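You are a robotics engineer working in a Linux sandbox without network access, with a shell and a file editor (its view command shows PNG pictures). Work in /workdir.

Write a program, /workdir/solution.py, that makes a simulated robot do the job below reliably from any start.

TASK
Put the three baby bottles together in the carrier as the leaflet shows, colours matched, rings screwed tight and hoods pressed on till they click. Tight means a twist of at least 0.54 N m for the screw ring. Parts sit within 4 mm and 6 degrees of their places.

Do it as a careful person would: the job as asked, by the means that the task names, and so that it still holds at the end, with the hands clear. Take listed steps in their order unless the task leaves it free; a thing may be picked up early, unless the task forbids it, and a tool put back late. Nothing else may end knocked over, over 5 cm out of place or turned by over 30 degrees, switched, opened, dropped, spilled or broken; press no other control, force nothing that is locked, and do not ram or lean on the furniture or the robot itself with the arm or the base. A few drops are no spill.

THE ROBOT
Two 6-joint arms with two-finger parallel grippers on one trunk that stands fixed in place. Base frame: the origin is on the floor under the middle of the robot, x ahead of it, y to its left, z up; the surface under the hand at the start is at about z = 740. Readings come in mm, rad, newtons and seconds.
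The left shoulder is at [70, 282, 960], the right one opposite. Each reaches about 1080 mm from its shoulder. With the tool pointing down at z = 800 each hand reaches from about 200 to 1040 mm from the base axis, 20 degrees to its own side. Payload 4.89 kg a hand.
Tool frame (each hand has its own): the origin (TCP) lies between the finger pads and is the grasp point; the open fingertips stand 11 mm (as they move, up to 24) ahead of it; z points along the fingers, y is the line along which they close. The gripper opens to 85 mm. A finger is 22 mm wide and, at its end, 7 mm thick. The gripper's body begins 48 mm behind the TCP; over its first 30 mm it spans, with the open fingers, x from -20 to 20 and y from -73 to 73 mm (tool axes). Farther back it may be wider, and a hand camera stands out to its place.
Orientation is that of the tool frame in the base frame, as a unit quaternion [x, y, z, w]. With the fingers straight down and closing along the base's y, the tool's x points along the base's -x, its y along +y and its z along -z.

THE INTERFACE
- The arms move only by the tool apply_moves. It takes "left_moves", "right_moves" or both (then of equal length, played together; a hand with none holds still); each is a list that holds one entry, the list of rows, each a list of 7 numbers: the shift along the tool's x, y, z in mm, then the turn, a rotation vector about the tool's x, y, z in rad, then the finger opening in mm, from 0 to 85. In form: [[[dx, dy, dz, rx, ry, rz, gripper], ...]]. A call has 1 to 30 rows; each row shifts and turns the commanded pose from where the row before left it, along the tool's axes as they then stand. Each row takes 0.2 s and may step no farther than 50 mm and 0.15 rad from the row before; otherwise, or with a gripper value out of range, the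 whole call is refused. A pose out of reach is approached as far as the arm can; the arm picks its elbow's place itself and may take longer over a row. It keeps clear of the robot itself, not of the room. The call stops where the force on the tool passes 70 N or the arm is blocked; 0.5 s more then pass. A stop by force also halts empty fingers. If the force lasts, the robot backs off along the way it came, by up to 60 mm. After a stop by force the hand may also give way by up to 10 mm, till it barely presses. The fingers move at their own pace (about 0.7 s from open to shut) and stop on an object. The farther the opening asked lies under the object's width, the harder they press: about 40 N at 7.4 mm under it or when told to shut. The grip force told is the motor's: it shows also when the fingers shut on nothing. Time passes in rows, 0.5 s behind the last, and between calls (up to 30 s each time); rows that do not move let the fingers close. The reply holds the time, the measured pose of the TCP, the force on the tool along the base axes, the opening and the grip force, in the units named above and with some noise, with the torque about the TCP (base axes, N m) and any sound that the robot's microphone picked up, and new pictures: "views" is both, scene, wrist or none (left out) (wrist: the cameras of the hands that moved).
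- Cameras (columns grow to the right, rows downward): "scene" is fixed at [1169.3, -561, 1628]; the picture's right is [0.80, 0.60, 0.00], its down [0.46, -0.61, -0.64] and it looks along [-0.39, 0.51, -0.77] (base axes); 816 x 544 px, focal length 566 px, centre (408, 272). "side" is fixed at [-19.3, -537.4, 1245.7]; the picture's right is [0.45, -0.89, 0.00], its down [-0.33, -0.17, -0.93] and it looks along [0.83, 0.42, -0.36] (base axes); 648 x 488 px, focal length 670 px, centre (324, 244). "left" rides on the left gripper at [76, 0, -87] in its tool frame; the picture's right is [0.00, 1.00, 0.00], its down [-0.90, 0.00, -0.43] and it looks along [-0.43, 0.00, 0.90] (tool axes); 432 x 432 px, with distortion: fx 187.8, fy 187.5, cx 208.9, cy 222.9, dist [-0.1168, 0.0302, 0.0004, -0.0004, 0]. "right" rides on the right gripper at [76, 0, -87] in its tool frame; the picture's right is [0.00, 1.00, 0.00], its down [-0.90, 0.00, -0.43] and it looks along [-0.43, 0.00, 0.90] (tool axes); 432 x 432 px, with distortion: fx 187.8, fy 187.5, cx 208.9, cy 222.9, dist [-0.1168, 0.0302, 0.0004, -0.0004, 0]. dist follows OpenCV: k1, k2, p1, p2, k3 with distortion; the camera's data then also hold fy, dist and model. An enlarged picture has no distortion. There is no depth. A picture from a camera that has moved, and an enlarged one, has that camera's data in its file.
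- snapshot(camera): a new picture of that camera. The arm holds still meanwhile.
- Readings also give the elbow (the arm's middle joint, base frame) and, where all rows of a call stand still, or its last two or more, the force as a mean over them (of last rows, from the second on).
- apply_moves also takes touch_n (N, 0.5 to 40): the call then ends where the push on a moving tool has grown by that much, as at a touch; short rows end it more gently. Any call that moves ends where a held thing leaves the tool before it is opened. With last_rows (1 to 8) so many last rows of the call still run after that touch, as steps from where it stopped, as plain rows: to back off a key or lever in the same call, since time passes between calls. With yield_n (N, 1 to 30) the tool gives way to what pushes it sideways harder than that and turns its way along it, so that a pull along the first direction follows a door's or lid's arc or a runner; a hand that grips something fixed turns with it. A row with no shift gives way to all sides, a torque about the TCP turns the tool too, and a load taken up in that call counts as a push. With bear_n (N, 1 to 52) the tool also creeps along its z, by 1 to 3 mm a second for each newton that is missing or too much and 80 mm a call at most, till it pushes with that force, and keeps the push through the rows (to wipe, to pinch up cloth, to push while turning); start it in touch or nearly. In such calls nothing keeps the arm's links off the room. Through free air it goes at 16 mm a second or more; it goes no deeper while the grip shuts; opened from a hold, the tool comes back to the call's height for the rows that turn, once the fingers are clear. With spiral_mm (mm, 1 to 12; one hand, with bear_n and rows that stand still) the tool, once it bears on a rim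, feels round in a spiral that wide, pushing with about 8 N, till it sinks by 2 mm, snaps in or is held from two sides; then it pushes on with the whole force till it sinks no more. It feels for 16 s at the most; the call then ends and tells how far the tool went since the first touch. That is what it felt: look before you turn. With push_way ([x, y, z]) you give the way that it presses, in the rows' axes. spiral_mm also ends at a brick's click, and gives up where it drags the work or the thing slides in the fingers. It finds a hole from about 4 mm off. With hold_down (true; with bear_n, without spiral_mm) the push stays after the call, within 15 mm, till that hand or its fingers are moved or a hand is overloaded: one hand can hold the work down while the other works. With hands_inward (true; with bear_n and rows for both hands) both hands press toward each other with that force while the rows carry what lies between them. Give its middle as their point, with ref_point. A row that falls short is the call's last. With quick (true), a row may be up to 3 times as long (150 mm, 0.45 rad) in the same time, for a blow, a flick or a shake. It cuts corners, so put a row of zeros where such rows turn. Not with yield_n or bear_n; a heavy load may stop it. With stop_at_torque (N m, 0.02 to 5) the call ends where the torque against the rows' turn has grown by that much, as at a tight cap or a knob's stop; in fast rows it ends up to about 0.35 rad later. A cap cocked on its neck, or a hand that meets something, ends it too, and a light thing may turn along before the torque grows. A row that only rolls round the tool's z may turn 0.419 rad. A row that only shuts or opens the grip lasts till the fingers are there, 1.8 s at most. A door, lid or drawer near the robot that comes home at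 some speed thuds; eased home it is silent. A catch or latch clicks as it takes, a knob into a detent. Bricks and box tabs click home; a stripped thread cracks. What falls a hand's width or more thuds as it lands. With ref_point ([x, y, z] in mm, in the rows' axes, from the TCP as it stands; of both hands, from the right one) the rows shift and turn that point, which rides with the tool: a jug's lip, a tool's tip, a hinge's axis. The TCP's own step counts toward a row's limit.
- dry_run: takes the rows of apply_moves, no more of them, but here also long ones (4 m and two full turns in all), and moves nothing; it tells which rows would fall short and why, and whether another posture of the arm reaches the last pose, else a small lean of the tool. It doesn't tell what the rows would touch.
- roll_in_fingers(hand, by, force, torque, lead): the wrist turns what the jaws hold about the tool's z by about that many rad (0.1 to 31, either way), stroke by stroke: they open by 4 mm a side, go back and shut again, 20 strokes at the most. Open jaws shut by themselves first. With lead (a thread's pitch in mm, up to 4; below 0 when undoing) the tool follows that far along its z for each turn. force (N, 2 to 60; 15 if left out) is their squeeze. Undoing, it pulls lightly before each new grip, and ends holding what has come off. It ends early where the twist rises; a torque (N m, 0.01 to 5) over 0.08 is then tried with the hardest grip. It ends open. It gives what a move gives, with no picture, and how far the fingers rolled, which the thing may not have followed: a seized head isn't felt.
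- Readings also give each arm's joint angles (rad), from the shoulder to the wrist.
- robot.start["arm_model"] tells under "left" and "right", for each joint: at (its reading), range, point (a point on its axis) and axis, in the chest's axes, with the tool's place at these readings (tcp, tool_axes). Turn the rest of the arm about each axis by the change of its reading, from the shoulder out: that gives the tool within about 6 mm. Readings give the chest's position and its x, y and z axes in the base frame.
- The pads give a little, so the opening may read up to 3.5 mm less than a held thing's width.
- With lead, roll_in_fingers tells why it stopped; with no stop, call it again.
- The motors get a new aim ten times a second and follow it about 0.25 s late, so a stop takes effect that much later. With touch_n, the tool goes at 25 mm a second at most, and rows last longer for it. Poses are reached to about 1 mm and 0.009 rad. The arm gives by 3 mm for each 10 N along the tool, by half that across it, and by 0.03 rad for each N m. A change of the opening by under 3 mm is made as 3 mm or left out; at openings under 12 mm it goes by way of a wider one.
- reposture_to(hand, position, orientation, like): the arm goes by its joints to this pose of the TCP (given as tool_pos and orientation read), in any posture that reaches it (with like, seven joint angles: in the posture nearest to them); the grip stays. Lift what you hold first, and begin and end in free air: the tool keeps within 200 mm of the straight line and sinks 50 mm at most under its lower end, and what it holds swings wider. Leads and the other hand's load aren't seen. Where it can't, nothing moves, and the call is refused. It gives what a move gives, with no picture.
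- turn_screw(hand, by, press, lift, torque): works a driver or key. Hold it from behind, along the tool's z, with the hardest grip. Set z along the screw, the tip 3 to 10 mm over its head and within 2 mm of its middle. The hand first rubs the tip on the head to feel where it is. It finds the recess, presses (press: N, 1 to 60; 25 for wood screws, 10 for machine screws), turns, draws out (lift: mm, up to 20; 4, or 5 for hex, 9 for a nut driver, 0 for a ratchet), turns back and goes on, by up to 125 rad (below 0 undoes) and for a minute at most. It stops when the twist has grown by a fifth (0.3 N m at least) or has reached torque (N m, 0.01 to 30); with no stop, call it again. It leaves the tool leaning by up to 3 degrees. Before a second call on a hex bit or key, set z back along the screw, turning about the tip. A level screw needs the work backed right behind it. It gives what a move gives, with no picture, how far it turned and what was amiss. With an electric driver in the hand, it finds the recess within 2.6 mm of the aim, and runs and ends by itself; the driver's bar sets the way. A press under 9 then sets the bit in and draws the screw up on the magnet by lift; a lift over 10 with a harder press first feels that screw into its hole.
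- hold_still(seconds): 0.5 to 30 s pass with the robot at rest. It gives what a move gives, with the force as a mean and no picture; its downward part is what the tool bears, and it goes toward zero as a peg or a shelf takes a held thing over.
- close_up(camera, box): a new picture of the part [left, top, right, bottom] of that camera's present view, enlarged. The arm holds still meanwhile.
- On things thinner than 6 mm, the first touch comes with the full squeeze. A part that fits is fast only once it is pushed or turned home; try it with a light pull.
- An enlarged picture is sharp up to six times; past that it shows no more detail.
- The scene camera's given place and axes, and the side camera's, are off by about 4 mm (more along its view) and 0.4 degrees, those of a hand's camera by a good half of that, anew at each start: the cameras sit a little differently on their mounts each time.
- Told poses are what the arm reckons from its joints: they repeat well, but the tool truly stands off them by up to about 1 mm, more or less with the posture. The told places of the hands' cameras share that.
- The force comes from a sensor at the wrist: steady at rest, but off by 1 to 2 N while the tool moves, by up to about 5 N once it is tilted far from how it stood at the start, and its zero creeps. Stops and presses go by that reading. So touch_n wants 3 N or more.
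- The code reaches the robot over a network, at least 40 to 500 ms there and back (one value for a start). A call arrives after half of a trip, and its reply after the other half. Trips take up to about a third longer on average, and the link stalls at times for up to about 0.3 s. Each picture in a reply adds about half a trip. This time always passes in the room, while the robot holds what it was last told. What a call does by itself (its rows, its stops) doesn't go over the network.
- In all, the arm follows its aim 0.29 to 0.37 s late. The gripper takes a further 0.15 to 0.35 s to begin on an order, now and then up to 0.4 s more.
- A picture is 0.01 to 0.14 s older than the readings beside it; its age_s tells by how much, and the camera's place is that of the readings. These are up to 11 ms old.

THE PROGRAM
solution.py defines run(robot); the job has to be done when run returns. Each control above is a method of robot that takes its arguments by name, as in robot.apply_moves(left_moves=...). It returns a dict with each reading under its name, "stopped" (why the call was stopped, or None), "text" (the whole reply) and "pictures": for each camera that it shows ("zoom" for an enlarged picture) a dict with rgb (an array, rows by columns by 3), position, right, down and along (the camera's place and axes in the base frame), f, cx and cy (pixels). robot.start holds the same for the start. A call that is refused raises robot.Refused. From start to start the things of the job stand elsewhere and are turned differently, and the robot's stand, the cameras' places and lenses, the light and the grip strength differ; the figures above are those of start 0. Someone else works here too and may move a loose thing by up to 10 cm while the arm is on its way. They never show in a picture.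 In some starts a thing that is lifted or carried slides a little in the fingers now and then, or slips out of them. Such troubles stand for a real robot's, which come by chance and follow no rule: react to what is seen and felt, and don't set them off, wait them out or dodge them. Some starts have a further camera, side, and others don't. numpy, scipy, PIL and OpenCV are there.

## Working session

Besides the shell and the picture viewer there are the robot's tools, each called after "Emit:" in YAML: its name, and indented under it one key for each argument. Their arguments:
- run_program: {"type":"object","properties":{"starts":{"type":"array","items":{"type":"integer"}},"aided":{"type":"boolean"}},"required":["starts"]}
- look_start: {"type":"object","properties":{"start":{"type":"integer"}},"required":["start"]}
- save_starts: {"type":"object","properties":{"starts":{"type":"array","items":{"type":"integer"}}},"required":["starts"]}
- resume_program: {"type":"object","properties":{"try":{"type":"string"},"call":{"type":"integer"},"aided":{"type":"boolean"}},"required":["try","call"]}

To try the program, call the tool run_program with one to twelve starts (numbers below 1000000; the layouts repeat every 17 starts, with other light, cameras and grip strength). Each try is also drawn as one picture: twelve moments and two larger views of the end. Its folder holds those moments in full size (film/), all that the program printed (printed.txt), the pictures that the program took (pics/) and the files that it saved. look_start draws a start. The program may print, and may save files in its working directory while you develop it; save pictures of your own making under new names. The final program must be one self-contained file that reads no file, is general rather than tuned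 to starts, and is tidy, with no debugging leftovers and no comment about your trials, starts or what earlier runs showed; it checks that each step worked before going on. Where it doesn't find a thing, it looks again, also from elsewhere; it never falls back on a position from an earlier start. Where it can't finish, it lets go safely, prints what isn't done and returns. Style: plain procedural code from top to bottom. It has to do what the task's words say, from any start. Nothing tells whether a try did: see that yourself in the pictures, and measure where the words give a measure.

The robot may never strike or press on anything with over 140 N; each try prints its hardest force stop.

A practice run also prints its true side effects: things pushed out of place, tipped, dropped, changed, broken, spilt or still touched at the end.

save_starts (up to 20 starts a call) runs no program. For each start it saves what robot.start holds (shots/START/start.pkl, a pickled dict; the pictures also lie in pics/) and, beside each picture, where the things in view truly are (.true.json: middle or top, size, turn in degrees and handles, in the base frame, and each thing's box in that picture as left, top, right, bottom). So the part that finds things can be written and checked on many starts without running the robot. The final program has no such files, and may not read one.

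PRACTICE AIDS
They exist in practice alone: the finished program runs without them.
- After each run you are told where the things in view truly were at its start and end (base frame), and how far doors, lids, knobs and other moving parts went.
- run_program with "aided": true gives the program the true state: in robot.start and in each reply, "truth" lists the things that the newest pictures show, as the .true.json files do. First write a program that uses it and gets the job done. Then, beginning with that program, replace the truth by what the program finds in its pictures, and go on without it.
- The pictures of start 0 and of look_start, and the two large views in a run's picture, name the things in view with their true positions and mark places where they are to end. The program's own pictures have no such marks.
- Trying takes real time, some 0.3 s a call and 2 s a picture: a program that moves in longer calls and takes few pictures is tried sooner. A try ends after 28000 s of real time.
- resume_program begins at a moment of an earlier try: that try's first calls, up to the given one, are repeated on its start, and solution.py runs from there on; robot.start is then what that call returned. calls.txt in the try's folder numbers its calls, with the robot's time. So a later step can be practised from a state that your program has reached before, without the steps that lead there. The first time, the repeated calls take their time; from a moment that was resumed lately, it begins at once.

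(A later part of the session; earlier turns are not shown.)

```bash
cd /workdir && python3 - <<'E'
import glob, os, numpy as np
from PIL import Image, ImageDraw
tiles=[]
for d in sorted(glob.glob('runs/057_start70*')):
    fs=sorted(glob.glob(d+'/film/*.png'))+sorted(glob.glob(d+'/film/*.jpg'))
    film=np.asarray(Image.open(d+'/film.png').convert('RGB')).astype(int)
    big=film[600:1000,20:620]
    m=(big[...,0]>200)&(big[...,2]>200)&(big[...,1]<70)
    ys,xs=np.nonzero(m)
    cx,cy=np.median(xs)/600,np.median(ys)/400
    cand=[f for f in fs if Image.open(f).size==(816,544)]
    im=Image.open(cand[11] if len(cand)>11 else cand[-1]).convert('RGB')
    W,H=im.size
    t=im.crop((int(cx*W-85),int(cy*H-85),int(cx*W+85),int(cy*H+85))).resize((400,400),Image.LANCZOS)
    ImageDraw.Draw(t).text((4,4),d[-4:],fill=(255,0,0))
    tiles.append(t)
M=Image.new('RGB',(1600,1200))
for i,t in enumerate(tiles): M.paste(t,((i%4)*400,(i//4)*400))
M.save('dev/final_057_ends.png')
print(len(tiles), cand)
E
```

```text
Traceback (most recent call last):
  File "<stdin>", line 12, in <module>
IndexError: list index out of range
```

```bash
cd /workdir && python3 - <<'E'
import glob, os, numpy as np
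from PIL import Image, ImageDraw
tiles=[]
for d in sorted(glob.glob('runs/057_start70*')):
    fs=sorted(glob.glob(d+'/film/*.png'))
    film=np.asarray(Image.open(d+'/film.png').convert('RGB')).astype(int)
    big=film[600:1000,20:620]
    m=(big[...,0]>200)&(big[...,2]>200)&(big[...,1]<70)
    ys,xs=np.nonzero(m)
    cx,cy=np.median(xs)/600,np.median(ys)/400
    im=Image.open(fs[-1]).convert('RGB')
    W,H=im.size
    r=W*0.105
    print(d,fs[-1],im.size)
    t=im.crop((int(cx*W-r),int(cy*H-r),int(cx*W+r),int(cy*H+r))).resize((400,400),Image.LANCZOS)
    ImageDraw.Draw(t).text((4,4),d[-4:],fill=(255,0,0))
    tiles.append(t)
M=Image.new('RGB',(1600,1200))
for i,t in enumerate(tiles): M.paste(t,((i%4)*400,(i//4)*400))
M.save('dev/final_057_ends.png')
E
```

```text
runs/057_start7001 runs/057_start7001/film/11_990s.png (640, 400)
runs/057_start7002 runs/057_start7002/film/11_989s.png (640, 400)
runs/057_start7003 runs/057_start7003/film/11_894s.png (640, 400)
runs/057_start7004 runs/057_start7004/film/11_832s.png (640, 400)
runs/057_start7005 runs/057_start7005/film/11_842s.png (640, 400)
runs/057_start7006 runs/057_start7006/film/11_899s.png (640, 400)
runs/057_start7007 runs/057_start7007/film/11_768s.png (640, 400)
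runs/057_start7008 runs/057_start7008/film/11_805s.png (640, 400)
runs/057_start7009 runs/057_start7009/film/11_910s.png (640, 400)
runs/057_start7010 runs/057_start7010/film/11_794s.png (640, 400)
runs/057_start7011 runs/057_start7011/film/11_839s.png (640, 400)
runs/057_start7012 runs/057_start7012/film/11_786s.png (640, 400)
```

View /workdir/dev/final_057_ends.png

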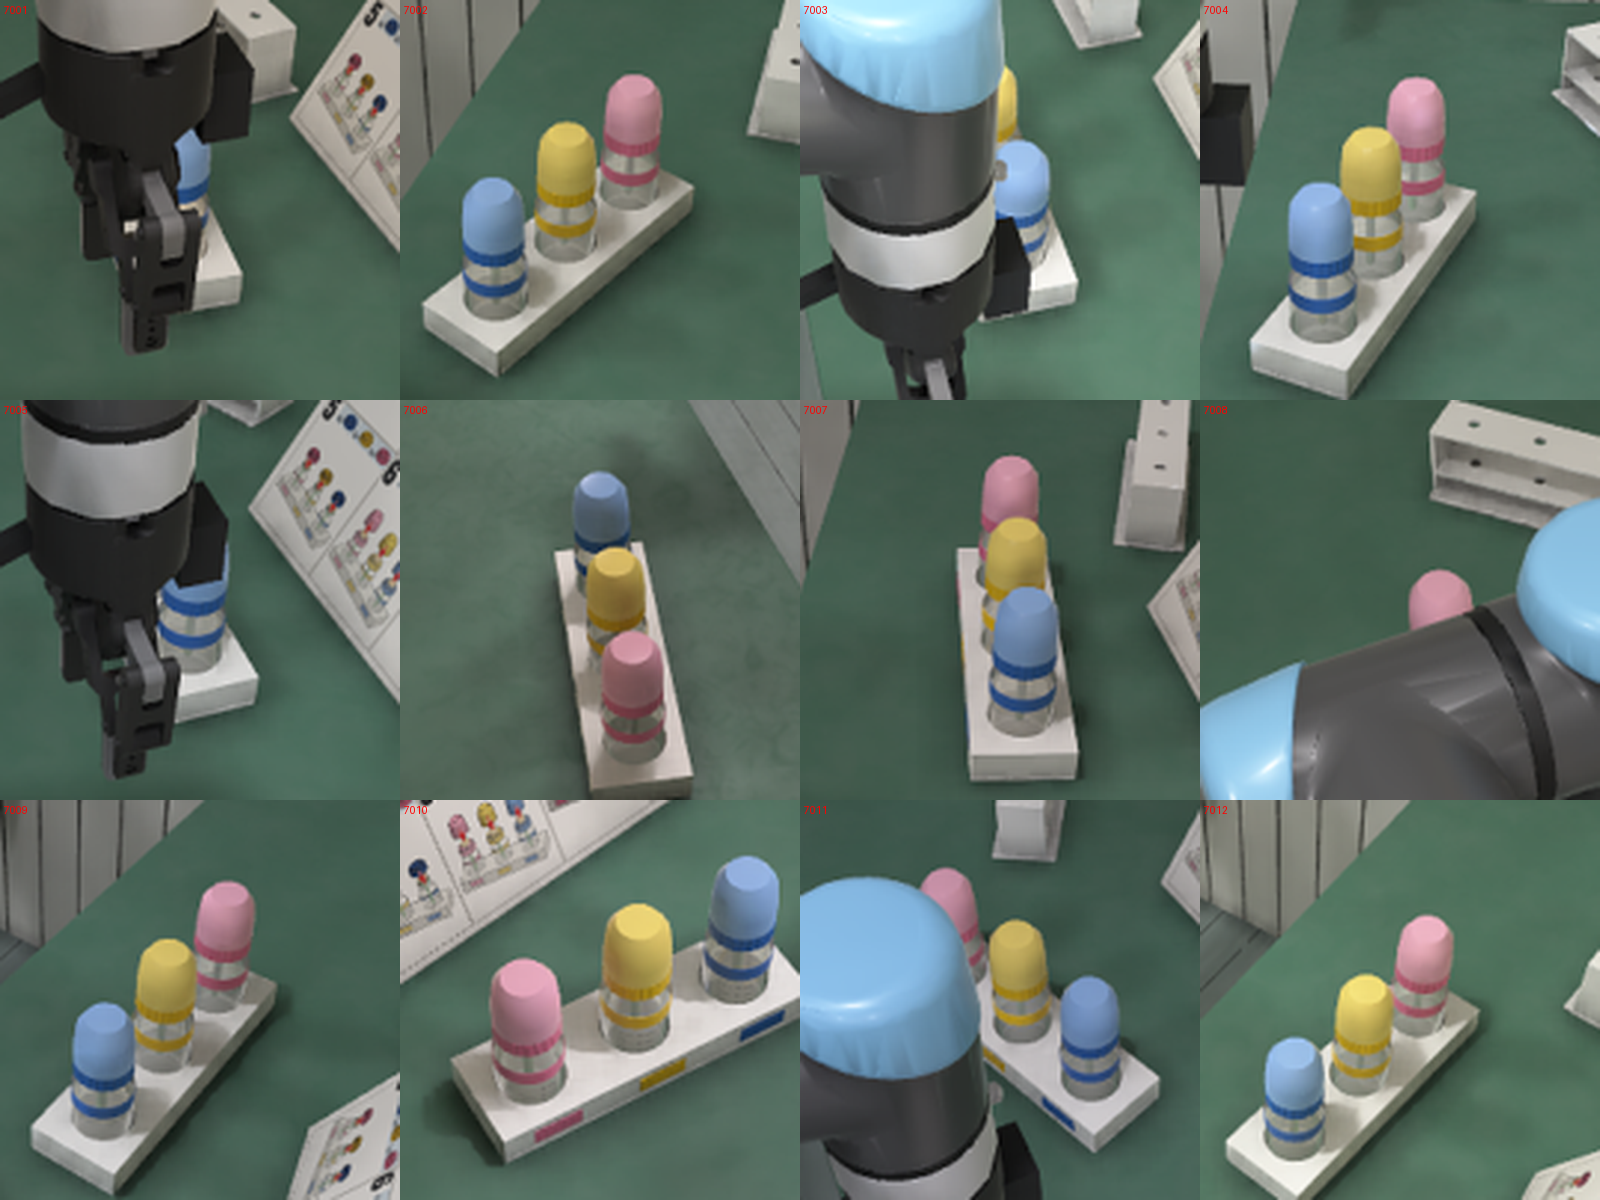

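```bash
cd /workdir && python3 - <<'E'
import glob, os, numpy as np
from PIL import Image, ImageDraw
M=Image.new('RGB',(1600,1600))
for r,s in enumerate([7001,7003,7005,7008]):
    d=f'runs/057_start{s}'
    fs=sorted(f for f in glob.glob(d+'/pics/*') if not f.endswith('.json'))
    print(s,len(fs),[os.path.basename(f) for f in fs[-4:]])
    for c,f in enumerate(fs[-3:]):
        t=Image.open(f).convert('RGB').resize((400,400),Image.LANCZOS)
        ImageDraw.Draw(t).text((4,4),f'{s} {os.path.basename(f)}',fill=(255,0,0))
        M.paste(t,(c*400,r*400))
    M.paste(Image.open(d+'/film.png').convert('RGB').crop((760,600,1160,1000)),(1200,r*400))
M.save('dev/final_057_hidden.png')
E
```

```text
7001 203 ['496_zoom.png', '498_zoom.png', '499_zoom.png', '504_zoom.png']
7003 191 ['470_zoom.png', '472_zoom.png', '473_zoom.png', '478_zoom.png']
7005 192 ['463_zoom.png', '465_zoom.png', '467_zoom.png', '472_zoom.png']
7008 189 ['465_zoom.png', '467_zoom.png', '468_zoom.png', '473_zoom.png']
```

View /workdir/dev/final_057_hidden.png

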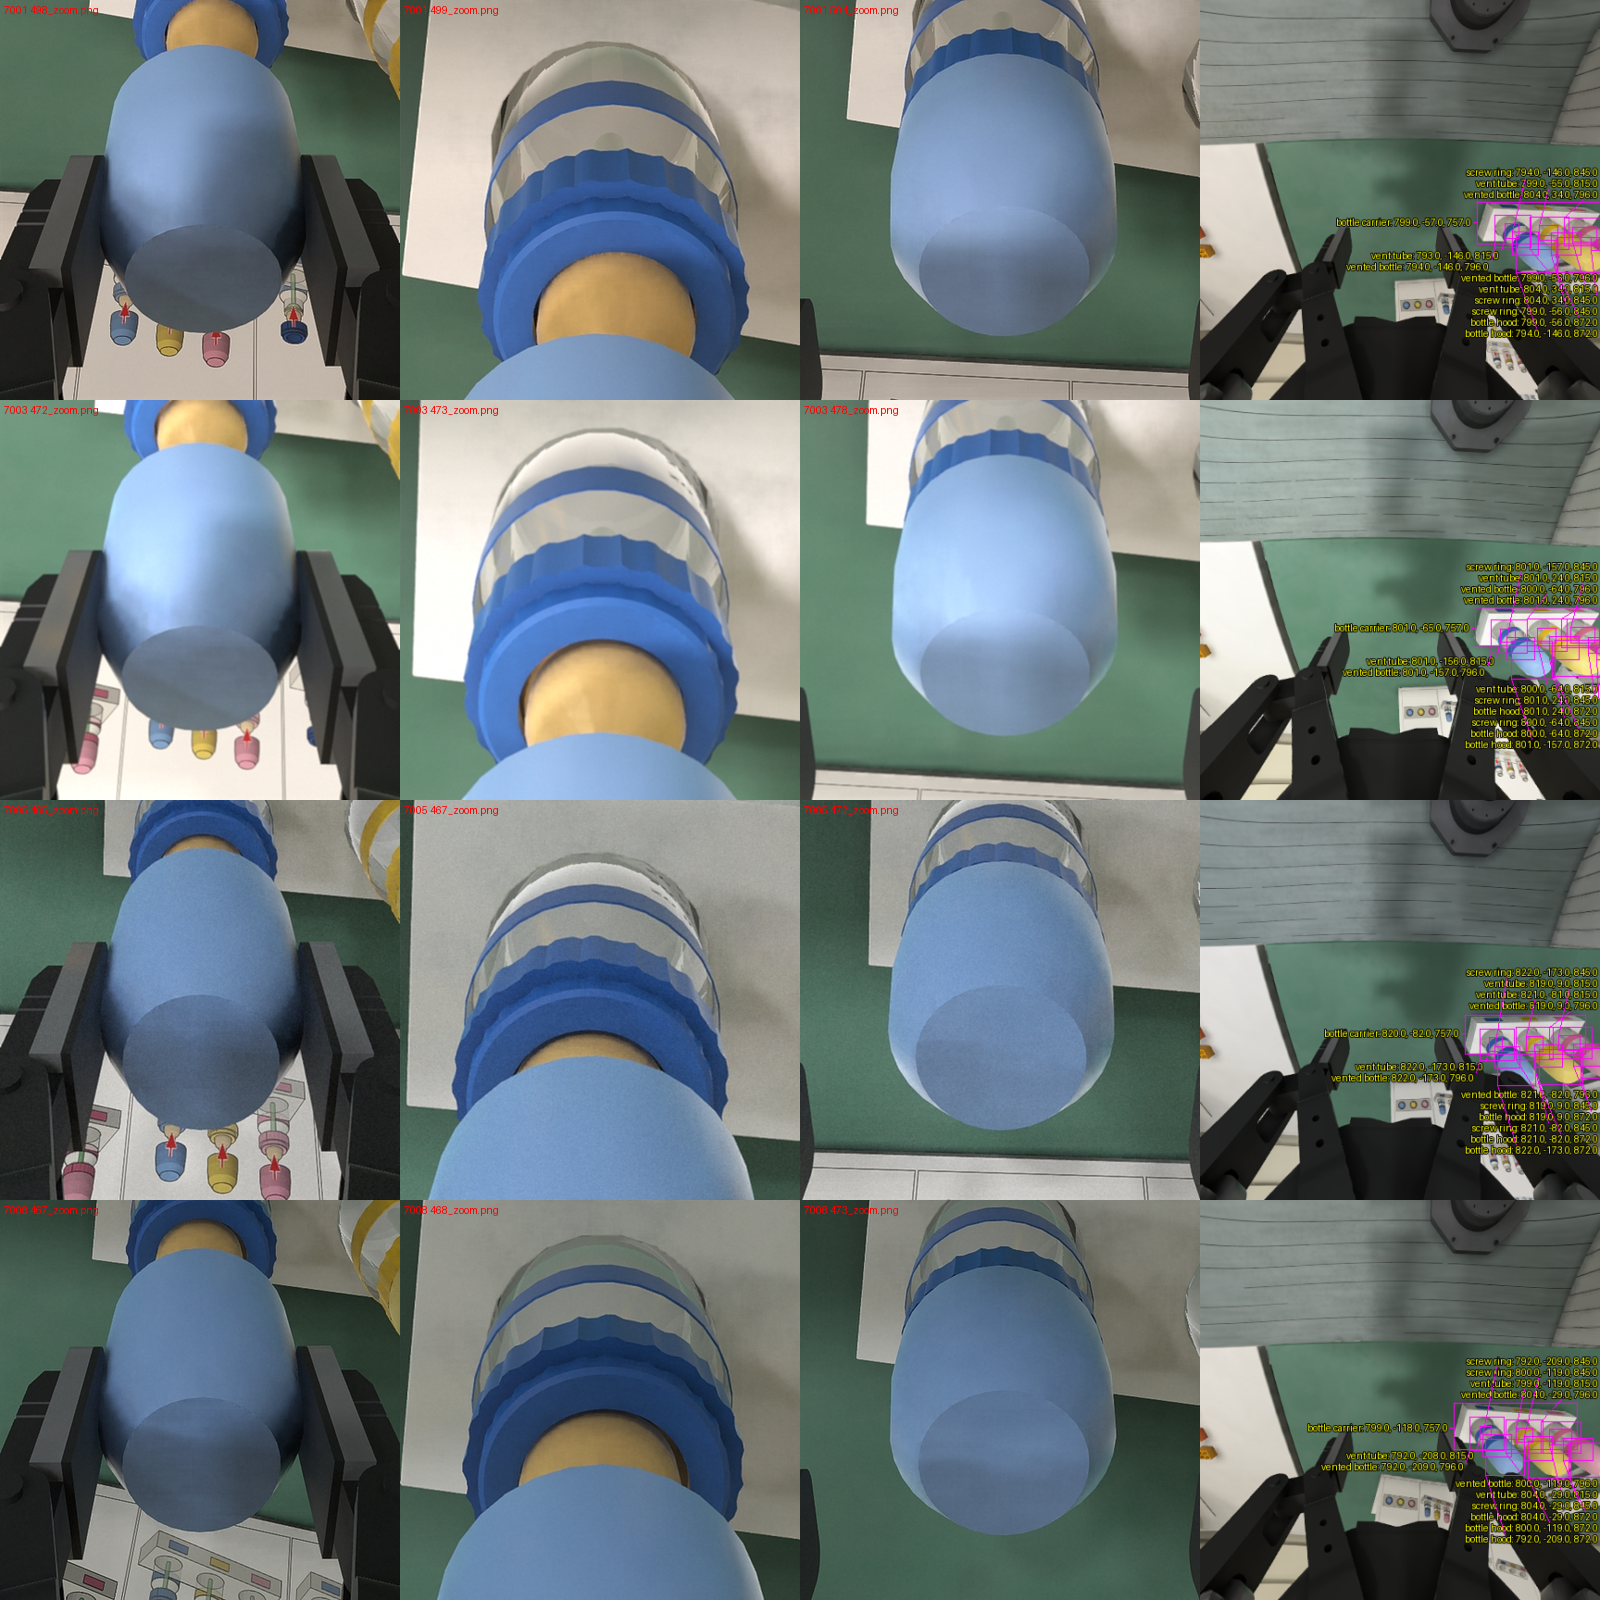

